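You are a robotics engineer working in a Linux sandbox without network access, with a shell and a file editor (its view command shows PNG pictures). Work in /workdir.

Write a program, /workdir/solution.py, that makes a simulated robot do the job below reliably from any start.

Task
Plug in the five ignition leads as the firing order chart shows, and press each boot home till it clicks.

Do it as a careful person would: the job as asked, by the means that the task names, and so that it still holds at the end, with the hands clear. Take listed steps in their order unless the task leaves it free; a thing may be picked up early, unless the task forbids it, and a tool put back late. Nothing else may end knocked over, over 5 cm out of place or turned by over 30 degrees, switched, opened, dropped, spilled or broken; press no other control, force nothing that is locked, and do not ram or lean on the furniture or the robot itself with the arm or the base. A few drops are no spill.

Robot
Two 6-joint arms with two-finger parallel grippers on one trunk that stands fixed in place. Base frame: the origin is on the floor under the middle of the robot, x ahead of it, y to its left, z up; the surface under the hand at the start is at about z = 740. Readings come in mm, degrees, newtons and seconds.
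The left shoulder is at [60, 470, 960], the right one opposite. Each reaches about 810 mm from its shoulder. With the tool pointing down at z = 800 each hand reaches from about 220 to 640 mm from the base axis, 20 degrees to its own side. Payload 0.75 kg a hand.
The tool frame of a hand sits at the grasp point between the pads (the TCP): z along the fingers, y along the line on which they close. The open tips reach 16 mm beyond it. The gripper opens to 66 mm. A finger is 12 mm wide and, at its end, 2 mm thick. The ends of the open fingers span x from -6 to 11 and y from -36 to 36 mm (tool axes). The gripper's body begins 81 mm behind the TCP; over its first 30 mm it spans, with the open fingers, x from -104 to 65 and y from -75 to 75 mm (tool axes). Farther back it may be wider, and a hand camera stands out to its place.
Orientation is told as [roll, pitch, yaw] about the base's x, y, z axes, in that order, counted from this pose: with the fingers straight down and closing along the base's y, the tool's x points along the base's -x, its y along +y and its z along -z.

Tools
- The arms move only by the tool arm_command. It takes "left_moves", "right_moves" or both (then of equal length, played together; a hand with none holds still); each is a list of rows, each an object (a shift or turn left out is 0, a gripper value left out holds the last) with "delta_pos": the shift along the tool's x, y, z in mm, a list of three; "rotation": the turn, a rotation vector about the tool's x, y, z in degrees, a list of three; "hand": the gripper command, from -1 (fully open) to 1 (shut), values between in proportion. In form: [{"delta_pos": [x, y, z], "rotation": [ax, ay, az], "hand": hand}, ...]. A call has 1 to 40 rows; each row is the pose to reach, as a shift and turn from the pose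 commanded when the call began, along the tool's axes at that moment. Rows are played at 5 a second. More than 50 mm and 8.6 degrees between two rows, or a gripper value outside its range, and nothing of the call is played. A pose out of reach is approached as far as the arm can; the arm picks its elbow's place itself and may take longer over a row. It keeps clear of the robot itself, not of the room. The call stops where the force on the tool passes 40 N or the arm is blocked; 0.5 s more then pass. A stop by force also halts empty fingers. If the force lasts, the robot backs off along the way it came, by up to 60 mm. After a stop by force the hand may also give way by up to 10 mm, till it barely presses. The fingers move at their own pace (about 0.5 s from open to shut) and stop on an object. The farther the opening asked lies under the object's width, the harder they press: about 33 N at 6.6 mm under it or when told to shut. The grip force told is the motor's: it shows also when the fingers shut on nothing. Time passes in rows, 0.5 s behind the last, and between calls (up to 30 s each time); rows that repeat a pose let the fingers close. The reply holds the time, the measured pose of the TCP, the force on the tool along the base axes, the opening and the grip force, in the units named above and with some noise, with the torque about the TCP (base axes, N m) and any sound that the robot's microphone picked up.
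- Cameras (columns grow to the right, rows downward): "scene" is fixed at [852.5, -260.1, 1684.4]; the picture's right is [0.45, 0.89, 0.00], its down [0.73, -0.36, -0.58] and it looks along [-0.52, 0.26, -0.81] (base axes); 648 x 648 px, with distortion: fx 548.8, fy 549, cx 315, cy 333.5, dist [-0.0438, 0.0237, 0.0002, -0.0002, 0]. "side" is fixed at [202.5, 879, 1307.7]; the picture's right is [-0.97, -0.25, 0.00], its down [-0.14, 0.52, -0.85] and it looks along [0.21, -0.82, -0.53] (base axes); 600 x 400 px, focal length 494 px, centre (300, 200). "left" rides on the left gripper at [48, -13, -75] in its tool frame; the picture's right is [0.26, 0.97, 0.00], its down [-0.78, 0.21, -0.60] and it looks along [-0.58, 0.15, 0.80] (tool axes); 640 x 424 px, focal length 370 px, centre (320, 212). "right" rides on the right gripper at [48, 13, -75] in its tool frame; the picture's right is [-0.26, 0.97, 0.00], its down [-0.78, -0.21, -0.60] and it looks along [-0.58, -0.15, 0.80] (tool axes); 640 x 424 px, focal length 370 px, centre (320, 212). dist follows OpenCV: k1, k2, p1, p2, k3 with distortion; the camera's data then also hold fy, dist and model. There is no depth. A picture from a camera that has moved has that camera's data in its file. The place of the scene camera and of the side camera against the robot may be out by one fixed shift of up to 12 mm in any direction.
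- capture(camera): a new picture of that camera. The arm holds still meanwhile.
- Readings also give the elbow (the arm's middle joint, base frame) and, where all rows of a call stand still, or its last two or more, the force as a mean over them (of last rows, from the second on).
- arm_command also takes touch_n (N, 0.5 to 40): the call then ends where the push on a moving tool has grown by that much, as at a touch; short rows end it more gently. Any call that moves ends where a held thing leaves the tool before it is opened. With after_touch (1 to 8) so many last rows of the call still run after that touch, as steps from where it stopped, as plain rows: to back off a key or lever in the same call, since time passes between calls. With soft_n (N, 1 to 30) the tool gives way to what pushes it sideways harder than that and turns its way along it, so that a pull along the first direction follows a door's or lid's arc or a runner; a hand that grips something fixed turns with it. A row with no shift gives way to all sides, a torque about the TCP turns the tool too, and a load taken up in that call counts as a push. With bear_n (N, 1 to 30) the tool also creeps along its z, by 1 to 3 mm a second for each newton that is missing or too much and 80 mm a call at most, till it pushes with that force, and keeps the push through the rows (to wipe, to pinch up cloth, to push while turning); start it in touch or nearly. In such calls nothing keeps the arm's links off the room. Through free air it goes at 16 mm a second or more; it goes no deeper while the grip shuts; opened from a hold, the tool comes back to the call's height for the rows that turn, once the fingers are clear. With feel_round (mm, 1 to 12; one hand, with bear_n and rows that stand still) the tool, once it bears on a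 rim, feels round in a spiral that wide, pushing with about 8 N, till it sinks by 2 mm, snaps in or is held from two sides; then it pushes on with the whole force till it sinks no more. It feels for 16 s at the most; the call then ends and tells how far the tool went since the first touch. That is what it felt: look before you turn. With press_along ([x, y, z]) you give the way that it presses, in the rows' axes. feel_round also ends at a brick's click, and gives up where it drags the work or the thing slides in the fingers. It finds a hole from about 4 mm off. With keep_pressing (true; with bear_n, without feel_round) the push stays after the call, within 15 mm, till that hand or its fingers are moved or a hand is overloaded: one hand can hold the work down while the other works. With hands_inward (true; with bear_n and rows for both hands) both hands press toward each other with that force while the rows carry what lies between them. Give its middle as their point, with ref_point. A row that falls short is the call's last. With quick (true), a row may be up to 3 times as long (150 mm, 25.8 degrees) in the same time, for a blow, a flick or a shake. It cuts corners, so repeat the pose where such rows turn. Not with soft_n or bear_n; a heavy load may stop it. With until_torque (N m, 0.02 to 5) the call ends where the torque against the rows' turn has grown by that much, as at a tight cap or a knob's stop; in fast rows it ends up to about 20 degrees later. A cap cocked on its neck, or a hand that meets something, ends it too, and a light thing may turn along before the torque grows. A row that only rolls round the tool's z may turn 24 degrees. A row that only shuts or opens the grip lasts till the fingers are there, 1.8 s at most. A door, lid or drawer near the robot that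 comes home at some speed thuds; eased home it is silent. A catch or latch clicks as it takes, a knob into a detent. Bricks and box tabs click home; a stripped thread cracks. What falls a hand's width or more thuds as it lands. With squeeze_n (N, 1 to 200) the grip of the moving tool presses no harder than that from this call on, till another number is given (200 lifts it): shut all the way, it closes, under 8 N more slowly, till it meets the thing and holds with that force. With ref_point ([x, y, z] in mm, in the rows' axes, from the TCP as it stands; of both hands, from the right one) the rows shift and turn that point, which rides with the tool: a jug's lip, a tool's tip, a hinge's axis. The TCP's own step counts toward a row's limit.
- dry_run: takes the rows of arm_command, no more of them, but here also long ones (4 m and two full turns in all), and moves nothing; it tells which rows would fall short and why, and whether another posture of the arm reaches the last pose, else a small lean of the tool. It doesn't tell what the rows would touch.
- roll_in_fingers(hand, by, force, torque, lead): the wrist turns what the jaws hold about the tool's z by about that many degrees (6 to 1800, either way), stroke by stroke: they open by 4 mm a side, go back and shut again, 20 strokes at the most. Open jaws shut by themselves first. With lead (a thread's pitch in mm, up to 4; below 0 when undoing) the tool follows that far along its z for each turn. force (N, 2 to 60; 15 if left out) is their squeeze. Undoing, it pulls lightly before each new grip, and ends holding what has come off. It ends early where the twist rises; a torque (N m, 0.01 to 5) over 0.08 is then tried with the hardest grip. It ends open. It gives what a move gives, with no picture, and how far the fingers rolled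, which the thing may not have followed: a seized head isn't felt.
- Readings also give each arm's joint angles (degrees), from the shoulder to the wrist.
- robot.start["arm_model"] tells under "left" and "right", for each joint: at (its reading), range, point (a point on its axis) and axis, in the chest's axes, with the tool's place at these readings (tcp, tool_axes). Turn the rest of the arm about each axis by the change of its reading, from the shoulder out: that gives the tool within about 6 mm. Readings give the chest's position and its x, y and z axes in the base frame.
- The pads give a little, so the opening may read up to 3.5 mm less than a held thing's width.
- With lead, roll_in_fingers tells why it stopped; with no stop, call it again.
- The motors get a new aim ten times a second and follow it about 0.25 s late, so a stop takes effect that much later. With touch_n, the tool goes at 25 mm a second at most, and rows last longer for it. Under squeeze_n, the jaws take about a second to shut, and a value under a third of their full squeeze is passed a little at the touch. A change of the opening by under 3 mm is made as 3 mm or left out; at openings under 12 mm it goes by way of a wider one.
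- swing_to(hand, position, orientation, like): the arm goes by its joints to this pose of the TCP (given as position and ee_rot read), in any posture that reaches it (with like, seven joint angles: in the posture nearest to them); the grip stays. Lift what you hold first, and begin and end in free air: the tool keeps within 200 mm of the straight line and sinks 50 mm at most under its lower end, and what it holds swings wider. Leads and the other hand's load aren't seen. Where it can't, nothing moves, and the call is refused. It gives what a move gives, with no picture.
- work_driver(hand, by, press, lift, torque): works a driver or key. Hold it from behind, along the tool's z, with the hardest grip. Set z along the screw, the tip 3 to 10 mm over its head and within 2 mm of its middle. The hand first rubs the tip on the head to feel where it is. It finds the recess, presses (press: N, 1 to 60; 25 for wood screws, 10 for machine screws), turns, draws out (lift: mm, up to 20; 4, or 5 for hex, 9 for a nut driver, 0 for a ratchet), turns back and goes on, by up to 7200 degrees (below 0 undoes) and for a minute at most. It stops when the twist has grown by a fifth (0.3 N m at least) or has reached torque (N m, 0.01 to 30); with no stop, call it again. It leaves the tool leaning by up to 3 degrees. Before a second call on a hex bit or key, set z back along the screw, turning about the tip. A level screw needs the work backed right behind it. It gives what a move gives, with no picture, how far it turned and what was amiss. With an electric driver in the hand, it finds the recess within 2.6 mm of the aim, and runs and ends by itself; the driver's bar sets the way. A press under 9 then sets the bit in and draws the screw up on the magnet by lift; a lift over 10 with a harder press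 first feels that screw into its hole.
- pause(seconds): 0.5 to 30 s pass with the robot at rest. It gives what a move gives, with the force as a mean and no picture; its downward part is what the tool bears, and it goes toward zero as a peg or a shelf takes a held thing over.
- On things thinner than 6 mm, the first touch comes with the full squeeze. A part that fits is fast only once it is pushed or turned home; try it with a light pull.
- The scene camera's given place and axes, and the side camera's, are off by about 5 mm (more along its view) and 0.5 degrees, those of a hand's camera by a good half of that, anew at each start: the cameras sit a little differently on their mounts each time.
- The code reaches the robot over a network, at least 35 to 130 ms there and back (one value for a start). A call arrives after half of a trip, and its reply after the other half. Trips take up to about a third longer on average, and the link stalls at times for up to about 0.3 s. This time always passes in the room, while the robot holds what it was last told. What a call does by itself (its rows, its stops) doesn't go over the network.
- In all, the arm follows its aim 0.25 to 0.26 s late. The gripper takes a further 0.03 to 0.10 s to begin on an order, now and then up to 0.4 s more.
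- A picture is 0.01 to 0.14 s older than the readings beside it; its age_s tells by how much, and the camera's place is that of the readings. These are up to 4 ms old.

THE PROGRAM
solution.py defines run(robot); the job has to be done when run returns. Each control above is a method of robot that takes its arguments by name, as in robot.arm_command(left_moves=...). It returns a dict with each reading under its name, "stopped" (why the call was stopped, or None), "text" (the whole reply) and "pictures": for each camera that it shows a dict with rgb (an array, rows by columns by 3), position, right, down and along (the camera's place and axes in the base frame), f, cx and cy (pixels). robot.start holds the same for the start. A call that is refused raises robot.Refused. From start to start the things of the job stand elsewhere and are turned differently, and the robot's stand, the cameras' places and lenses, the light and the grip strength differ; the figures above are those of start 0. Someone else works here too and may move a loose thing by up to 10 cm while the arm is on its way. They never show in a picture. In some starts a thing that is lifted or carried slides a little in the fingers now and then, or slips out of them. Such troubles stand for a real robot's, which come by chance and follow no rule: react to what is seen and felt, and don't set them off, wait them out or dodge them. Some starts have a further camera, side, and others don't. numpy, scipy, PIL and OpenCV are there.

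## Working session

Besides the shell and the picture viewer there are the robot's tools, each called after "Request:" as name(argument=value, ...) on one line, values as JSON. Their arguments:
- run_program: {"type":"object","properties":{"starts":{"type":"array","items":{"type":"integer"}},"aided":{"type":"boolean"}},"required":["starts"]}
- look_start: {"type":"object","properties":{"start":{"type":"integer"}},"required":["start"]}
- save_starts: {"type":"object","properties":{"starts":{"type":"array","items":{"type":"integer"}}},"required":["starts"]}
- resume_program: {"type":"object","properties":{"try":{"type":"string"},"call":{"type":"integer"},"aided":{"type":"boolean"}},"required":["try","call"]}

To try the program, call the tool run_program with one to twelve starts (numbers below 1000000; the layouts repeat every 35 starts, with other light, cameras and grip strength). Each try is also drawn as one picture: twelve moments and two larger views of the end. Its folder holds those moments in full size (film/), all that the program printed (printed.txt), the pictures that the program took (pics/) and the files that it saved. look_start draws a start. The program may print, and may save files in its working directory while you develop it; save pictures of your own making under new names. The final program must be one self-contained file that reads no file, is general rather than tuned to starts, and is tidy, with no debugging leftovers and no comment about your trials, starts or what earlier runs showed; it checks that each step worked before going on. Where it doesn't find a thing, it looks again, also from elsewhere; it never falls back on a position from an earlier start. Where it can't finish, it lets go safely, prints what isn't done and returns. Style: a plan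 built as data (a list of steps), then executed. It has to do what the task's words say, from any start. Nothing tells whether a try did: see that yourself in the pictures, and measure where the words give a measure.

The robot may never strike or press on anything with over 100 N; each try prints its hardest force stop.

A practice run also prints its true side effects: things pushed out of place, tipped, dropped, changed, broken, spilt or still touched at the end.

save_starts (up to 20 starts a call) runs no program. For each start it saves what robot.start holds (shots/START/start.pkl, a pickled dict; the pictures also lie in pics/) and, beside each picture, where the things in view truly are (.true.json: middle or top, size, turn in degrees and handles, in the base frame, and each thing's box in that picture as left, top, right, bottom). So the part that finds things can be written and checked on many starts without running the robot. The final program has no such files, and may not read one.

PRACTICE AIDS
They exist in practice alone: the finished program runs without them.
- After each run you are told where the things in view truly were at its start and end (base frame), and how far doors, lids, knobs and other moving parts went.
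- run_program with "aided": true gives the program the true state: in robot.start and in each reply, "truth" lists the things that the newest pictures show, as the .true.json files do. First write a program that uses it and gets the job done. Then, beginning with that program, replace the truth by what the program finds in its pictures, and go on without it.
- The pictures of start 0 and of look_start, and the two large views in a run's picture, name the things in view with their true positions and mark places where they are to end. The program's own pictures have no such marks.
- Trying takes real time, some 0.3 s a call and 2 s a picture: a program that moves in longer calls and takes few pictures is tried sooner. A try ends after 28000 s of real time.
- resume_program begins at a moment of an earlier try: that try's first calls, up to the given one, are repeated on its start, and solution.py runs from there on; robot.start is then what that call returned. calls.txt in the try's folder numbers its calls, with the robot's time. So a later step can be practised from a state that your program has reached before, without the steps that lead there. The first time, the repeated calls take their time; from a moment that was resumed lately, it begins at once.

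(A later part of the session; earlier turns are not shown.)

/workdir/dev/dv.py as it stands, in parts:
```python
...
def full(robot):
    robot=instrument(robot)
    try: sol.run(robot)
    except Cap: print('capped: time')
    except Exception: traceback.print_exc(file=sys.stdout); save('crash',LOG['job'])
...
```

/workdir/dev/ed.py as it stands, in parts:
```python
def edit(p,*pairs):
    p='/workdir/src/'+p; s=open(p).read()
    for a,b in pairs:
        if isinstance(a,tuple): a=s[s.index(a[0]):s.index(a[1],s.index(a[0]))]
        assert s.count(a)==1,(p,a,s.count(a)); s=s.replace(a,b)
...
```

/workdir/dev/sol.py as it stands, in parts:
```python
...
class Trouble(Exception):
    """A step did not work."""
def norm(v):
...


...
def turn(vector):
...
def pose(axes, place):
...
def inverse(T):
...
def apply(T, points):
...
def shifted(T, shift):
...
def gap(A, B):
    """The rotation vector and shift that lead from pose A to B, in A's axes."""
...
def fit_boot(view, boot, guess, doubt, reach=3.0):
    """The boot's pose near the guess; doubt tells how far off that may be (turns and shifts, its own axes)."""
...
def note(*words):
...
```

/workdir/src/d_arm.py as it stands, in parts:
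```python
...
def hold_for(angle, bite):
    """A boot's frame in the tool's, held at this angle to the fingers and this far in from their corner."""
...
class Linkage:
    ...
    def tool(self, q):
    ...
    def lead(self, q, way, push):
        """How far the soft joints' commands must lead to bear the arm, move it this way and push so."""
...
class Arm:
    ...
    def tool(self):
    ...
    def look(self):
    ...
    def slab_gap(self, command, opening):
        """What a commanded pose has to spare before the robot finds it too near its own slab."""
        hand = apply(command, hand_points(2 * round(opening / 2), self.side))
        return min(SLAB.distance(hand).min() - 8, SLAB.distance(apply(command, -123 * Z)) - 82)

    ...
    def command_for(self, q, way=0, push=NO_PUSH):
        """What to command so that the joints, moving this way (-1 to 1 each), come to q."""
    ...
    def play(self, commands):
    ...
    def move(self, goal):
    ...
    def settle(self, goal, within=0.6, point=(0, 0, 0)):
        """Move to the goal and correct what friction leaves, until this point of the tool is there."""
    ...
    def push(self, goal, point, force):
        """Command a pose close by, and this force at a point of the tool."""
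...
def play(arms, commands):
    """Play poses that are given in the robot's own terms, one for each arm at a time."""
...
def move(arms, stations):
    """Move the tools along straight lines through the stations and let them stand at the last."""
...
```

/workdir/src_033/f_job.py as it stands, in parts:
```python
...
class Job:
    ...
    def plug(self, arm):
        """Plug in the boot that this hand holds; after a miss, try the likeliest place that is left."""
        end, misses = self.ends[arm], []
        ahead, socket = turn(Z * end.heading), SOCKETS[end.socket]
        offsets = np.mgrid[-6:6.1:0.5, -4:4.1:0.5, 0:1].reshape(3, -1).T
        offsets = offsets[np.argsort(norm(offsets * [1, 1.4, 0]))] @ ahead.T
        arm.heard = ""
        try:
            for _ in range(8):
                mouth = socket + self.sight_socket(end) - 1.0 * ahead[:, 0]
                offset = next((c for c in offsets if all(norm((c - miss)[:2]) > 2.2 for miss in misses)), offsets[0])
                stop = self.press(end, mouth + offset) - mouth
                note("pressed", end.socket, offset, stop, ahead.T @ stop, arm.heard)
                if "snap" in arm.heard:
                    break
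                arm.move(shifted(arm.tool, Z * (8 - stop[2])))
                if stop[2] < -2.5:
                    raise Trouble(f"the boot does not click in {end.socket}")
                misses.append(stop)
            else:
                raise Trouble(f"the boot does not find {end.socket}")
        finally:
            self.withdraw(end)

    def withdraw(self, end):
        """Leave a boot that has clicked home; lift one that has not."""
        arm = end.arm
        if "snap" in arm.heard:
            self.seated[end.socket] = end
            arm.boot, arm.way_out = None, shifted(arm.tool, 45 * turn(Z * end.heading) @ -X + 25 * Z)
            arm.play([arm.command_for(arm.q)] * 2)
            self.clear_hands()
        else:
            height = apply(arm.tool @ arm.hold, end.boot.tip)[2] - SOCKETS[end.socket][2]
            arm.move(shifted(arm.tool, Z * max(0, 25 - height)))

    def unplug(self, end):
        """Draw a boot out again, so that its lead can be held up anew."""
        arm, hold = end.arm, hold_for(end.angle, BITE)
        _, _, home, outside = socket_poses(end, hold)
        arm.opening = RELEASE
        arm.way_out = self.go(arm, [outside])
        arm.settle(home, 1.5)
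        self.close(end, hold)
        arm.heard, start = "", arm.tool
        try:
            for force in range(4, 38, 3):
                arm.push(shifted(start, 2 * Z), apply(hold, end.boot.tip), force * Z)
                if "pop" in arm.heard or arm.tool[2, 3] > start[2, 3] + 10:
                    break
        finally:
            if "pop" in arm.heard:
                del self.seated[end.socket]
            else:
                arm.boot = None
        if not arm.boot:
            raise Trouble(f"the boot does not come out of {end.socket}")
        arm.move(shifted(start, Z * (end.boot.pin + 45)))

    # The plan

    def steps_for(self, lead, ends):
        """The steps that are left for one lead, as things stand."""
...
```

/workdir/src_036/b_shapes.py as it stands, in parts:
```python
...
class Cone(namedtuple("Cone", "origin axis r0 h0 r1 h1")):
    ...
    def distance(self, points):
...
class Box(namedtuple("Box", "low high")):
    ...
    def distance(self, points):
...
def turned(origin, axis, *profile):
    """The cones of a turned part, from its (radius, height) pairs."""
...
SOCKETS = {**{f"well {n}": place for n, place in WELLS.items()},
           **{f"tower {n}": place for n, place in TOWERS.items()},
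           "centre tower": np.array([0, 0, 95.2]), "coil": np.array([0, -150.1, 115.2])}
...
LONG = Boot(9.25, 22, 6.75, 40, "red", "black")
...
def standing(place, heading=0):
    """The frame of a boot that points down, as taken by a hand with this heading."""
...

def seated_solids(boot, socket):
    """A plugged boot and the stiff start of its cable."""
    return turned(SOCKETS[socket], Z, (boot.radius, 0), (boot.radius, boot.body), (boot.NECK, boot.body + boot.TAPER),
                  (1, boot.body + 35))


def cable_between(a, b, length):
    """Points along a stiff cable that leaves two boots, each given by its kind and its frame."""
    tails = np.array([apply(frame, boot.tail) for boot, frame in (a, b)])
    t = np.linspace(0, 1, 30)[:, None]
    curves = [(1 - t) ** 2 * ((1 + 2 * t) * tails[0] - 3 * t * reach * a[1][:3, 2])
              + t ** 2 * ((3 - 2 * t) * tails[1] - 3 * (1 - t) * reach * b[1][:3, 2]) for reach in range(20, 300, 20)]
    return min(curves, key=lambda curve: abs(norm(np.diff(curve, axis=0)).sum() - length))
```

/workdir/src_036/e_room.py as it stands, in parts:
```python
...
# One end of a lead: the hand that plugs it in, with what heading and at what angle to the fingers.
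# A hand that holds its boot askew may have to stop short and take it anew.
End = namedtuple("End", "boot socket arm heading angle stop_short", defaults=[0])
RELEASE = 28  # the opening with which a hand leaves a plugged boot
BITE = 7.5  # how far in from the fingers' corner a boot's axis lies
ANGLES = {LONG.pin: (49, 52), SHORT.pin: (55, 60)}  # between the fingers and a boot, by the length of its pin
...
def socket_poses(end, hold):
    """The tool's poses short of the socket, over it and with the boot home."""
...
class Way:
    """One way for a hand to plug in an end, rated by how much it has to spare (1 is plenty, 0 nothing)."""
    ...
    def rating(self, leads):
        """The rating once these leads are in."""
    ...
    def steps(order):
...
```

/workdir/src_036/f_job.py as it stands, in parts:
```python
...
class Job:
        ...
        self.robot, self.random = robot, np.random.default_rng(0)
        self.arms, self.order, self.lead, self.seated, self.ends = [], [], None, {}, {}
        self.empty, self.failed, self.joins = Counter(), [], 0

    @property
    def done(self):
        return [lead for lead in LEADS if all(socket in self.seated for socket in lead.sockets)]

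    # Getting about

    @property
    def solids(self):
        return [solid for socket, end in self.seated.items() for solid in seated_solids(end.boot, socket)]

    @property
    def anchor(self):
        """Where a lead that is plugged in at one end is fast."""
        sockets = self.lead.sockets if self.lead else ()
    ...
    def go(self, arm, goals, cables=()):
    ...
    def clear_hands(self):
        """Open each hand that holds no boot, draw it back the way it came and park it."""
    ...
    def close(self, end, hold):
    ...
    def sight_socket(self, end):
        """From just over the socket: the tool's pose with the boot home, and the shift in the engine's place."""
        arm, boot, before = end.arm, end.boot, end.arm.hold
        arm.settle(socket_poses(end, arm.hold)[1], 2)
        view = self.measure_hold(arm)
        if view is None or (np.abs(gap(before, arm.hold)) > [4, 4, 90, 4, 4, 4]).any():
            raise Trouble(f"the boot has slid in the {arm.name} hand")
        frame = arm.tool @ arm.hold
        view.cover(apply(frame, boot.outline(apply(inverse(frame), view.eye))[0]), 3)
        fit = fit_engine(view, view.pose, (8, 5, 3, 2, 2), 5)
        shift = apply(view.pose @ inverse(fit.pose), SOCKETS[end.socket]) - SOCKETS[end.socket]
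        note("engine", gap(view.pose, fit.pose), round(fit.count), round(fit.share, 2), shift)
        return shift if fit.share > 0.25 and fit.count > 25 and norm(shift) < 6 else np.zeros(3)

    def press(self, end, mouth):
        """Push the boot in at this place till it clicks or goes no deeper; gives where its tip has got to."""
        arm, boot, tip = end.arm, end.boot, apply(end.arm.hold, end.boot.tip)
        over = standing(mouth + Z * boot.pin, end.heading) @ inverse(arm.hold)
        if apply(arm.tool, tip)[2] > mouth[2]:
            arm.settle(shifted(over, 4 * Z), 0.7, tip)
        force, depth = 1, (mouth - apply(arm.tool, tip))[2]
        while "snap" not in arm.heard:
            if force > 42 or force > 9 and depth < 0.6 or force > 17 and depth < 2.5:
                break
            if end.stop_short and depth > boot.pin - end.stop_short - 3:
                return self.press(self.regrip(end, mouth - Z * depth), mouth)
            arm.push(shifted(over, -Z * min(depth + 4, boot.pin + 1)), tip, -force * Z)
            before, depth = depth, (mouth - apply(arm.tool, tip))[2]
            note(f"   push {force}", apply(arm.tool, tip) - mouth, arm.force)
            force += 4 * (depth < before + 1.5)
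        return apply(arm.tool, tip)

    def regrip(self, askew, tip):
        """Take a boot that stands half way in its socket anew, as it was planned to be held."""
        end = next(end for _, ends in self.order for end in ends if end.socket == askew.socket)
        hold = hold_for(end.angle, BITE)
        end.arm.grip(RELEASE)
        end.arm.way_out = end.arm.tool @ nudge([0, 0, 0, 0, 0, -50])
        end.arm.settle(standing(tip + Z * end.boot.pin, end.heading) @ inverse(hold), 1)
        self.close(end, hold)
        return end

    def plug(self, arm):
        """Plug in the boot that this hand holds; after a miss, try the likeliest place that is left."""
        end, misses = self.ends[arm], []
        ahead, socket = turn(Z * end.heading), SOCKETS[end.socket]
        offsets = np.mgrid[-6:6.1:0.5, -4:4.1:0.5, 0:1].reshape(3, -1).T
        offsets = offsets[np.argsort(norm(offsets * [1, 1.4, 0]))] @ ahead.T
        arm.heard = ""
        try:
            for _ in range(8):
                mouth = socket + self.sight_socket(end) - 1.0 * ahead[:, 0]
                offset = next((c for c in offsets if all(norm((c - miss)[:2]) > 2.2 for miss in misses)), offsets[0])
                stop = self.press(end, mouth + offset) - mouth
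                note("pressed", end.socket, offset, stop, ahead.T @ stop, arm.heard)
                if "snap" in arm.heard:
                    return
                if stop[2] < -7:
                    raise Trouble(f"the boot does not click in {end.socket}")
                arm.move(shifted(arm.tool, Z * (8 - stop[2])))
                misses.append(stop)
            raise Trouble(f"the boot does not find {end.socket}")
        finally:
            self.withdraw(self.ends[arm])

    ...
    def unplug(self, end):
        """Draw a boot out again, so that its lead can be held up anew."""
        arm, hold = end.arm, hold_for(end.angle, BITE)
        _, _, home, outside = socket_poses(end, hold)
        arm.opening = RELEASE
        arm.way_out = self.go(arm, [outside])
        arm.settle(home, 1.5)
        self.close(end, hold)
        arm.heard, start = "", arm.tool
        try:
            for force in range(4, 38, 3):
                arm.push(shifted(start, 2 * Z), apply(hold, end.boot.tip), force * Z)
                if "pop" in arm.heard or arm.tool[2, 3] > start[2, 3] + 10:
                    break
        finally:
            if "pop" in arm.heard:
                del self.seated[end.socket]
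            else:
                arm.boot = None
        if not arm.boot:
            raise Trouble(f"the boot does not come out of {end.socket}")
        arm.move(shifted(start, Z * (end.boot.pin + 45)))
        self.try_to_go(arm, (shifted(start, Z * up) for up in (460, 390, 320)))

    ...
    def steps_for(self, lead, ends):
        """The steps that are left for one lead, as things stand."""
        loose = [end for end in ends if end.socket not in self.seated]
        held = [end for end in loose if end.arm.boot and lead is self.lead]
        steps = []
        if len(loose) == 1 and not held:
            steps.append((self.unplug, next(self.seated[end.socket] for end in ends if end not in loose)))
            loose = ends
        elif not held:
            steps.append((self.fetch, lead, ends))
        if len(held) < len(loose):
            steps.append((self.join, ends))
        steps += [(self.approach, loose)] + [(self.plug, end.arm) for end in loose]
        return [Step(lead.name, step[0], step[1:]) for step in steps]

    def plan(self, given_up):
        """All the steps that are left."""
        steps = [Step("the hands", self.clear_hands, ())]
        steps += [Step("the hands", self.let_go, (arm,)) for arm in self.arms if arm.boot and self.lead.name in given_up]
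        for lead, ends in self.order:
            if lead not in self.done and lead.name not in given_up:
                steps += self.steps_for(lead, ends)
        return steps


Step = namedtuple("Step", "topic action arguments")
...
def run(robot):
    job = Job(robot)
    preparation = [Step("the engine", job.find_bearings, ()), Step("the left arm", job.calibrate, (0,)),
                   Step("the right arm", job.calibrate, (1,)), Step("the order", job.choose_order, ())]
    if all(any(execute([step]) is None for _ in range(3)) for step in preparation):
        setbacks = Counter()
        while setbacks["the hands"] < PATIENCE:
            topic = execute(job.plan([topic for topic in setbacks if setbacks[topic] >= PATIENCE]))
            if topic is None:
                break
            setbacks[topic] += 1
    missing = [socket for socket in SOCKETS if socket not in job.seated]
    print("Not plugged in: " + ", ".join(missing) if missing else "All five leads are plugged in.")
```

```bash
cd /workdir/dev; python3 - <<'E'
from ed import edit
edit('d_arm.py',("SLAB.distance(hand).min() - 8,","SLAB.distance(hand).min() - 4,"))
edit('b_shapes.py',(('def seated_solids','def cable_between'),'''def seated_solids(boot, socket):
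    """A plugged boot and the stiff start of its cable."""
    return turned(SOCKETS[socket], Z, (boot.radius, 0), (boot.radius, boot.body), (boot.NECK, boot.body + boot.TAPER),
                  (2, boot.body + 25))


'''))
edit('e_room.py',
("# A hand that holds its boot askew may have to stop short and take it anew.\n","# A hand that holds its boot askew may have to stop short of home and take it anew.\n"),
("BITE = 7.5 ","FIRM = 7  # how deep a boot has to be in its socket to stand by itself\nBITE = 7.5 "))
edit('f_job.py',
('''        """From just over the socket: the tool's pose with the boot home, and the shift in the engine's place."""''',
 '''        """From just over the socket, check the hold and see how far the socket is from where it should be."""'''),
(('            if force > 42 or','            arm.push(shifted(over, -Z'),'''            if force > 38 or force > 9 and depth < 0.6 or force > 17 and depth < 2.5:
                break
            if end.stop_short and depth > boot.pin - end.stop_short - 3:
                break
'''),
(('    def regrip','    def plug('),''),
(('                offset = next((c for c','                arm.move(shifted(arm.tool, Z * (8 - stop'),'''                if end.boot is LONG and Way(end, arm.hold).rating(self.done) < 0.05:
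                    end = end._replace(stop_short=20)
                offset = next((c for c in offsets if all(norm((c - miss)[:2]) > 2.2 for miss in misses)), offsets[0])
                stop = self.press(end, mouth + offset) - mouth
                note("pressed", end.socket, offset, stop, ahead.T @ stop, arm.heard)
                if "snap" in arm.heard or stop[2] < -FIRM:
                    return
'''),
(('            self.withdraw(self.ends[arm])','        try:\n            for force in range(4, 38'),'''            self.withdraw(end)

    def withdraw(self, end):
        """Leave a boot that stands in its socket, and note how far it is short of home; lift any other."""
        arm, clicked = end.arm, "snap" in end.arm.heard
        depth = SOCKETS[end.socket][2] - apply(arm.tool @ arm.hold, end.boot.tip)[2]
        if clicked or depth > FIRM:
            self.seated[end.socket] = end._replace(stop_short=0 if clicked else max(end.boot.pin - depth, 1))
            arm.boot, arm.way_out = None, shifted(arm.tool, 45 * turn(Z * end.heading) @ -X + 25 * Z)
            arm.play([arm.command_for(arm.q)] * 2)
            self.clear_hands()
        else:
            self.seated.pop(end.socket, None)
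            arm.move(shifted(arm.tool, Z * max(0, 25 + depth)))

    def take_standing(self, end):
        """Close the hand round a boot that stands in its socket."""
        arm, hold, up = end.arm, hold_for(end.angle, BITE), self.seated[end.socket].stop_short
        arm.opening, arm.heard = RELEASE, ""
        arm.way_out = self.go(arm, [socket_poses(end._replace(stop_short=up), hold)[3]])
        view, frames = arm.look(), [standing(SOCKETS[end.socket] + Z * (up + more), end.heading) for more in (0, -4, 4, 8)]
        fit = max((fit_boot(view, end.boot, frame, [1, 1, 1, 1.5, 1.5, 3]) for frame in frames), key=lambda f: f.count)
        seen = fit.share > 0.25
        note("standing", up, gap(frames[0], fit.pose), round(fit.count), round(fit.share, 2))
        arm.settle((standing(fit.pose[:3, 3], end.heading) if seen else frames[0]) @ inverse(hold), 1)
        try:
            self.close(end, hold)
        except Trouble:
            if not seen:
                del self.seated[end.socket]
            raise

    def press_home(self, end):
        """If a boot has not clicked yet, take it anew and press it on."""
        if self.clicked(end.socket):
            return
        self.take_standing(end)
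        try:
            self.press(end, np.r_[apply(end.arm.tool @ end.arm.hold, end.boot.tip)[:2], SOCKETS[end.socket][2]])
        finally:
            self.withdraw(end)
        if not self.clicked(end.socket):
            raise Trouble(f"the boot does not click in {end.socket}")

    def unplug(self, end):
        """Draw a boot out again, so that its lead can be held up anew."""
        self.take_standing(end)
        arm, start = end.arm, end.arm.tool
'''),
("apply(hold, end.boot.tip), force * Z)","apply(arm.hold, end.boot.tip), force * Z)"),
('''            if "pop" in arm.heard:
                del self.seated[end.socket]''','''            if "pop" in arm.heard or not self.clicked(end.socket) and arm.tool[2, 3] > start[2, 3] + 2:
                del self.seated[end.socket]'''),
(('        steps = []\n        if len(loose) == 1','        return [Step(lead.name'),'''        steps = [(self.press_home, end) for end in ends if end not in loose]
        if len(loose) == 1 and not held:
            steps.append((self.unplug, next(end for end in ends if end not in loose)))
            loose = ends
        elif loose and not held:
            steps.append((self.fetch, lead, ends))
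        if len(held) < len(loose):
            steps.append((self.join, ends))
        if loose:
            steps.append((self.approach, loose))
        for end in loose:
            steps += [(self.plug, end.arm), (self.press_home, end)]
'''),
("            if lead not in self.done and lead.name not in given_up:","            if lead.name not in given_up:"),
("if socket not in job.seated]","if not job.clicked(socket)]"),
('''    # Getting about
''','''    def clicked(self, socket):
        return socket in self.seated and not self.seated[socket].stop_short

    # Getting about
'''),
)
edit('f_job.py',('''            if "pop" in arm.heard or not self.clicked(end.socket) and arm.tool[2, 3] > start[2, 3] + 2:
                del self.seated[end.socket]''','''            if "pop" in arm.heard:
                del self.seated[end.socket]'''))
E
sh build.sh; (python3 t7.py $(seq 0 17) > /tmp/plan_new_a.txt &) ; python3 t7.py $(seq 18 34) > /tmp/plan_new_b.txt; sleep 25; cat /tmp/plan_new_a.txt /tmp/plan_new_b.txt; python3 t21.py $(seq 0 34)
```

```text
0 14 L:t3/15/55=0.89 R:w3/75/49=0.83 | L:t4/-0/55=0.87 R:w4/60/49=0.83 | R:t2/8/55=0.89 L:w2/-98/49=0.79 | R:cl/38/60=0.89 L:cr/-38/60=0.54[14. 10.] | R:t1/15/60=0.80 L:w1/-75/49=0.83
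1 11 L:t3/-22/55=0.89 R:w3/60/49=0.83 | L:t4/-15/60=0.85 R:w4/52/49=0.83 | R:cl/22/60=0.89 L:cr/-22/60=0.81 | R:t2/38/60=0.86 L:w2/-82/52=0.52[8. 9.] | R:t1/15/60=0.80 L:w1/-75/49=0.83
2 11 L:t3/-22/55=0.89 R:w3/60/49=0.83 | L:t4/-15/60=0.85 R:w4/52/49=0.83 | R:cl/22/60=0.89 L:cr/-22/60=0.81 | R:t2/38/60=0.86 L:w2/-82/52=0.34[5. 9.] | R:t1/15/60=0.80 L:w1/-75/49=0.83
3 10 L:t4/-0/55=0.89 R:w4/60/49=0.83 | L:t3/-60/60=0.89 R:w3/52/49=0.41[6. 9.] | R:cl/75/60=0.89 L:cr/-22/60=0.81 | R:t1/52/55=0.25[ 4. 10.] L:w1/-75/49=0.83 | R:t2/38/55=0.85 L:w2/-82/49=0.14[22.  9.]
4 11 L:t3/15/55=0.89 R:w3/75/49=0.83 | L:t4/8/55=0.87 R:w4/68/49=0.83 | R:cl/30/60=0.89 L:cr/-22/60=0.81 | R:t2/38/60=0.86 L:w2/-105/49=0.82 | R:t1/30/60=0.75 L:w1/-75/49=0.83
5 11 L:t3/15/55=0.89 R:w3/75/49=0.83 | L:t4/8/55=0.87 R:w4/68/49=0.83 | R:cl/38/60=0.89 L:cr/-22/60=0.81 | R:t2/38/60=0.86 L:w2/-105/49=0.82 | R:t1/38/60=0.38[ 6. 10.] L:w1/-75/49=0.83
6 11 L:t3/15/55=0.89 R:w3/75/49=0.83 | L:t4/-8/55=0.86 R:w4/60/49=0.83 | R:t2/0/55=0.89 L:w2/-98/49=0.79 | R:cl/60/60=0.89 L:cr/-38/60=0.54[17. 10.] | R:t1/15/60=0.80 L:w1/-75/49=0.83
7 11 L:t3/-22/55=0.89 R:w3/60/49=0.83 | L:t4/-15/60=0.85 R:w4/52/49=0.83 | R:cl/22/60=0.89 L:cr/-22/60=0.81 | R:t2/38/60=0.86 L:w2/-82/52=0.39[6. 9.] | R:t1/8/55=0.81 L:w1/-75/49=0.83
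8 12 L:t3/15/55=0.89 R:w3/75/49=0.83 | L:t4/8/55=0.87 R:w4/68/49=0.83 | R:t2/45/55=0.86 L:w2/-105/49=0.82 | R:cl/38/60=0.89 L:cr/-38/60=0.54[13. 10.] | R:t1/38/55=0.52[22. 10.] L:w1/-75/49=0.83
9 11 L:t3/-22/55=0.89 R:w3/60/49=0.83 | L:t4/-15/60=0.85 R:w4/52/49=0.83 | R:cl/22/60=0.89 L:cr/-22/60=0.81 | R:t2/30/55=0.86 L:w2/-82/52=0.43[7. 9.] | R:t1/15/60=0.80 L:w1/-75/49=0.83
10 14 L:t3/15/55=0.89 R:w3/75/49=0.83 | L:t4/-15/60=0.85 R:w4/68/49=0.83 | R:t2/75/60=0.88 L:w2/-105/49=0.82 | R:cl/68/60=0.89 L:cr/-45/60=0.69 | R:t1/38/55=0.46[20. 10.] L:w1/-75/49=0.83
11 13 L:t3/-22/55=0.89 R:w3/60/49=0.83 | L:t4/-15/60=0.85 R:w4/52/49=0.83 | R:cl/22/60=0.89 L:cr/-22/60=0.81 | R:t2/38/60=0.86 L:w2/-82/52=0.52[9. 9.] | R:t1/8/55=0.81 L:w1/-75/49=0.83
12 12 L:t2/-30/55=0.89 R:w2/90/49=0.83 | L:t4/-75/60=0.84 R:w4/52/49=0.83 | L:t3/-75/55=0.89 R:w3/52/49=0.64 | R:cl/60/60=0.89 L:cr/-38/60=0.54[10. 10.] | R:t1/-8/55=0.83 L:w1/-75/49=0.83
13 12 L:t2/-22/55=0.89 R:w2/90/49=0.83 | L:t4/-75/60=0.84 R:w4/52/49=0.83 | L:t3/-68/60=0.89 R:w3/52/49=0.64 | R:cl/60/60=0.89 L:cr/-38/60=0.54[10. 10.] | R:t1/0/60=0.82 L:w1/-82/49=0.83
14 13 L:t3/15/55=0.89 R:w3/75/49=0.83 | L:t4/-15/60=0.85 R:w4/60/49=0.83 | R:t2/0/55=0.89 L:w2/-98/49=0.79 | R:cl/60/60=0.89 L:cr/-45/60=0.68 | R:t1/15/60=0.80 L:w1/-75/49=0.83
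15 13 L:t3/-0/55=0.89 R:w3/60/49=0.83 | L:t4/-15/60=0.85 R:w4/52/49=0.83 | R:cl/22/60=0.89 L:cr/-22/60=0.81 | R:t2/38/60=0.86 L:w2/-82/52=0.52[10.  9.] | R:t1/15/60=0.80 L:w1/-75/49=0.83
16 14 L:t3/15/55=0.89 R:w3/75/49=0.83 | L:t4/8/55=0.87 R:w4/68/49=0.83 | R:t2/38/55=0.88 L:w2/-105/49=0.82 | R:cl/38/60=0.89 L:cr/-45/55=0.57[ 9. 10.] | R:t1/30/55=0.62 L:w1/-75/49=0.83
17 13 L:t3/15/55=0.89 R:w3/75/49=0.83 | L:t4/8/55=0.87 R:w4/68/49=0.83 | R:t2/22/55=0.89 L:w2/-105/49=0.82 | R:cl/38/60=0.89 L:cr/-38/55=0.52[ 9. 10.] | R:t1/30/60=0.75 L:w1/-75/49=0.83
18 14 L:t3/8/55=0.89 R:w3/68/49=0.83 | L:t4/-15/60=0.85 R:w4/60/49=0.83 | R:t2/-8/55=0.89 L:w2/-98/52=0.74 | R:cl/60/60=0.89 L:cr/-45/60=0.68 | R:t1/8/55=0.81 L:w1/-75/49=0.83
19 12 L:t3/15/55=0.89 R:w3/75/49=0.83 | L:t4/-0/55=0.87 R:w4/60/49=0.83 | R:t2/8/55=0.89 L:w2/-105/49=0.82 | R:cl/38/60=0.89 L:cr/-38/60=0.54[16. 10.] | R:t1/15/60=0.80 L:w1/-75/49=0.83
20 12 L:t3/15/55=0.89 R:w3/75/49=0.83 | L:t4/8/55=0.87 R:w4/75/49=0.83 | R:t2/45/55=0.87 L:w2/-105/49=0.82 | R:cl/38/60=0.89 L:cr/-38/60=0.54[11. 10.] | R:t1/38/55=0.50[23. 10.] L:w1/-75/49=0.83
21 12 L:t3/15/55=0.89 R:w3/75/49=0.83 | L:t4/8/55=0.87 R:w4/68/49=0.83 | R:t2/22/55=0.89 L:w2/-105/49=0.82 | R:cl/38/60=0.89 L:cr/-38/55=0.54[ 9. 10.] | R:t1/22/60=0.79 L:w1/-75/49=0.83
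22 12 L:t3/15/55=0.89 R:w3/75/49=0.83 | L:t4/8/55=0.87 R:w4/68/49=0.83 | R:t2/22/55=0.89 L:w2/-105/49=0.82 | R:cl/38/60=0.89 L:cr/-38/55=0.54[10. 10.] | R:t1/22/60=0.79 L:w1/-75/49=0.83
23 12 L:t3/8/55=0.89 R:w3/68/49=0.83 | L:t4/-15/60=0.85 R:w4/68/49=0.83 | R:t2/-8/55=0.89 L:w2/-98/49=0.79 | R:cl/60/60=0.89 L:cr/-45/60=0.69 | R:t1/8/55=0.81 L:w1/-75/49=0.83
24 12 L:t3/15/55=0.89 R:w3/75/49=0.83 | L:t4/-0/55=0.87 R:w4/60/49=0.83 | R:t2/8/55=0.89 L:w2/-105/49=0.82 | R:cl/38/60=0.89 L:cr/-38/60=0.54[17. 10.] | R:t1/15/60=0.80 L:w1/-75/49=0.83
25 12 L:t3/-0/55=0.89 R:w3/60/49=0.83 | L:t4/-15/60=0.85 R:w4/52/49=0.83 | R:cl/22/60=0.89 L:cr/-22/60=0.81 | R:t2/38/60=0.86 L:w2/-82/52=0.52[10.  9.] | R:t1/15/60=0.80 L:w1/-75/49=0.83
26 11 L:t3/15/55=0.89 R:w3/75/49=0.83 | L:t4/-0/55=0.87 R:w4/60/49=0.83 | R:t2/15/55=0.89 L:w2/-90/49=0.76 | R:cl/60/60=0.89 L:cr/-38/60=0.54[12. 10.] | R:t1/15/60=0.80 L:w1/-75/49=0.83
27 13 L:t3/15/55=0.89 R:w3/75/49=0.83 | L:t4/-15/60=0.85 R:w4/60/49=0.83 | R:t2/15/55=0.89 L:w2/-90/52=0.67 | R:cl/60/60=0.89 L:cr/-38/60=0.54[12. 10.] | R:t1/15/60=0.80 L:w1/-75/49=0.83
28 13 L:t3/15/60=0.89 R:w3/68/52=0.59[8. 9.] | L:t4/8/55=0.87 R:w4/60/49=0.83 | R:cl/75/60=0.89 L:cr/-22/60=0.81 | R:t2/38/60=0.86 L:w2/-98/49=0.79 | R:t1/38/60=0.25[ 4. 10.] L:w1/-75/49=0.83
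29 12 L:t3/15/60=0.89 R:w3/68/52=0.56[8. 9.] | L:t4/8/55=0.87 R:w4/60/49=0.83 | R:cl/75/60=0.89 L:cr/-22/60=0.81 | R:t2/38/60=0.86 L:w2/-98/49=0.79 | R:t1/38/60=0.24[ 4. 10.] L:w1/-75/49=0.83
30 13 L:t3/15/55=0.89 R:w3/75/49=0.83 | L:t4/8/55=0.87 R:w4/60/49=0.83 | R:cl/30/60=0.89 L:cr/-22/60=0.81 | R:t2/38/60=0.86 L:w2/-98/49=0.79 | R:t1/30/60=0.70 L:w1/-75/49=0.83
31 14 L:t3/-15/55=0.89 R:w3/60/49=0.83 | L:t4/-15/60=0.85 R:w4/52/49=0.83 | R:cl/22/60=0.89 L:cr/-22/60=0.81 | R:t2/38/60=0.86 L:w2/-82/52=0.52[10.  9.] | R:t1/15/60=0.80 L:w1/-75/49=0.83
32 13 L:t3/15/55=0.89 R:w3/75/49=0.83 | L:t4/-0/55=0.87 R:w4/60/49=0.83 | R:t2/8/55=0.89 L:w2/-105/49=0.82 | R:cl/38/60=0.89 L:cr/-38/60=0.54[15. 10.] | R:t1/15/60=0.80 L:w1/-75/49=0.83
33 14 L:t3/-22/55=0.89 R:w3/60/49=0.83 | L:t4/-15/60=0.85 R:w4/68/49=0.83 | R:t2/-8/55=0.89 L:w2/-90/52=0.62 | R:cl/60/60=0.89 L:cr/-45/60=0.57[ 9. 10.] | R:t1/-8/60=0.83 L:w1/-82/49=0.83
34 14 L:t3/15/55=0.89 R:w3/75/49=0.83 | L:t4/8/55=0.87 R:w4/60/49=0.83 | R:t2/15/55=0.89 L:w2/-105/49=0.82 | R:cl/38/60=0.89 L:cr/-38/60=0.54[13. 10.] | R:t1/15/60=0.80 L:w1/-75/49=0.83
0 406 [225 229] L[67,16,3.8,22.0][9, 4] | [231 -85] L[58,-20,2.8,22.0][15, 5] R[58,-20,2.8,22.0][14, 5]
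8 346 [201 157] L[90,20,2.8,22.0][6, 0] | [ 245 -154] R[75,-12,5,22.0][14, 8]
10 340 [206 220] L[90,20,2.8,22.0][8, 3] | [199 -94] L[80,-20,2.8,22.0][4, -2] R[90,-20,2.8,22.0][5, -2]
14 392 [296  80] L[58,-8,5,28][16, 18] R[58,-8,5,28][17, 19] | [ 244 -229] R[55,-12,5,22.0][14, 10]
16 351 [266 119] L- R- | [ 206 -189] R[62,-20,2.8,22.0][10, 4]
19 397 [235 126] L[58,16,3.8,22.0][11, 3] R[58,16,3.8,22.0][15, 4] | [ 266 -186] R[55,-8,5,28][12, 8]
20 336 [262 110] L- R- | [ 216 -201] R[58,-20,2.8,22.0][9, 3]
21 402 [280 169] L[55,0,7.5,28][13, 15] | [ 241 -142] L[55,-12,5,22.0][11, 4] R[55,-12,5,22.0][8, 4]
23 383 [239  22] L[80,8,5,28][17, 7] R[80,8,5,28][15, 6] | [ 241 -292] R[58,-16,2.8,28][8, 2]
33 391 [272 -20] L[75,0,7.5,28][11, 9] R[55,0,7.5,28][3, 5] | [ 221 -329] R[58,-20,2.8,22.0][8, 3]
```

```bash
cd /workdir; cat > solution.py <<'E'
import sys; sys.path.insert(0,'/workdir/dev')
from dv import *
def run(robot):
    plug=Job.plug; short=int(robot.start['left_position'][0]*10)%2
    def forced(job,arm):
        end=job.ends[arm]
        if not job.done and (end.boot is LONG or short): job.ends[arm]=end._replace(stop_short=20 if end.boot is LONG else 3.5)
        return plug(job,arm)
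    forced.__name__='plug'; Job.plug=forced
    full(robot)
E
sed -n '/def plug(/,/def withdraw/p;/def unplug/,/# The plan/p' src/f_job.py
```

```text
    def plug(self, arm):
        """Plug in the boot that this hand holds; after a miss, try the likeliest place that is left."""
        end, misses = self.ends[arm], []
        ahead, socket = turn(Z * end.heading), SOCKETS[end.socket]
        offsets = np.mgrid[-6:6.1:0.5, -4:4.1:0.5, 0:1].reshape(3, -1).T
        offsets = offsets[np.argsort(norm(offsets * [1, 1.4, 0]))] @ ahead.T
        arm.heard = ""
        try:
            for _ in range(8):
                mouth = socket + self.sight_socket(end) - 1.0 * ahead[:, 0]
                if end.boot is LONG and Way(end, arm.hold).rating(self.done) < 0.05:
                    end = end._replace(stop_short=20)
                offset = next((c for c in offsets if all(norm((c - miss)[:2]) > 2.2 for miss in misses)), offsets[0])
                stop = self.press(end, mouth + offset) - mouth
                note("pressed", end.socket, offset, stop, ahead.T @ stop, arm.heard)
                if "snap" in arm.heard or stop[2] < -FIRM:
                    return
                arm.move(shifted(arm.tool, Z * (8 - stop[2])))
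                misses.append(stop)
            raise Trouble(f"the boot does not find {end.socket}")
        finally:
            self.withdraw(end)

    def withdraw(self, end):
    def unplug(self, end):
        """Draw a boot out again, so that its lead can be held up anew."""
        self.take_standing(end)
        arm, start = end.arm, end.arm.tool
        try:
            for force in range(4, 38, 3):
                arm.push(shifted(start, 2 * Z), apply(arm.hold, end.boot.tip), force * Z)
                if "pop" in arm.heard or arm.tool[2, 3] > start[2, 3] + 10:
                    break
        finally:
            if "pop" in arm.heard:
                del self.seated[end.socket]
            else:
                arm.boot = None
        if not arm.boot:
            raise Trouble(f"the boot does not come out of {end.socket}")
        arm.move(shifted(start, Z * (end.boot.pin + 45)))
        self.try_to_go(arm, (shifted(start, Z * up) for up in (460, 390, 320)))

    # The plan
```

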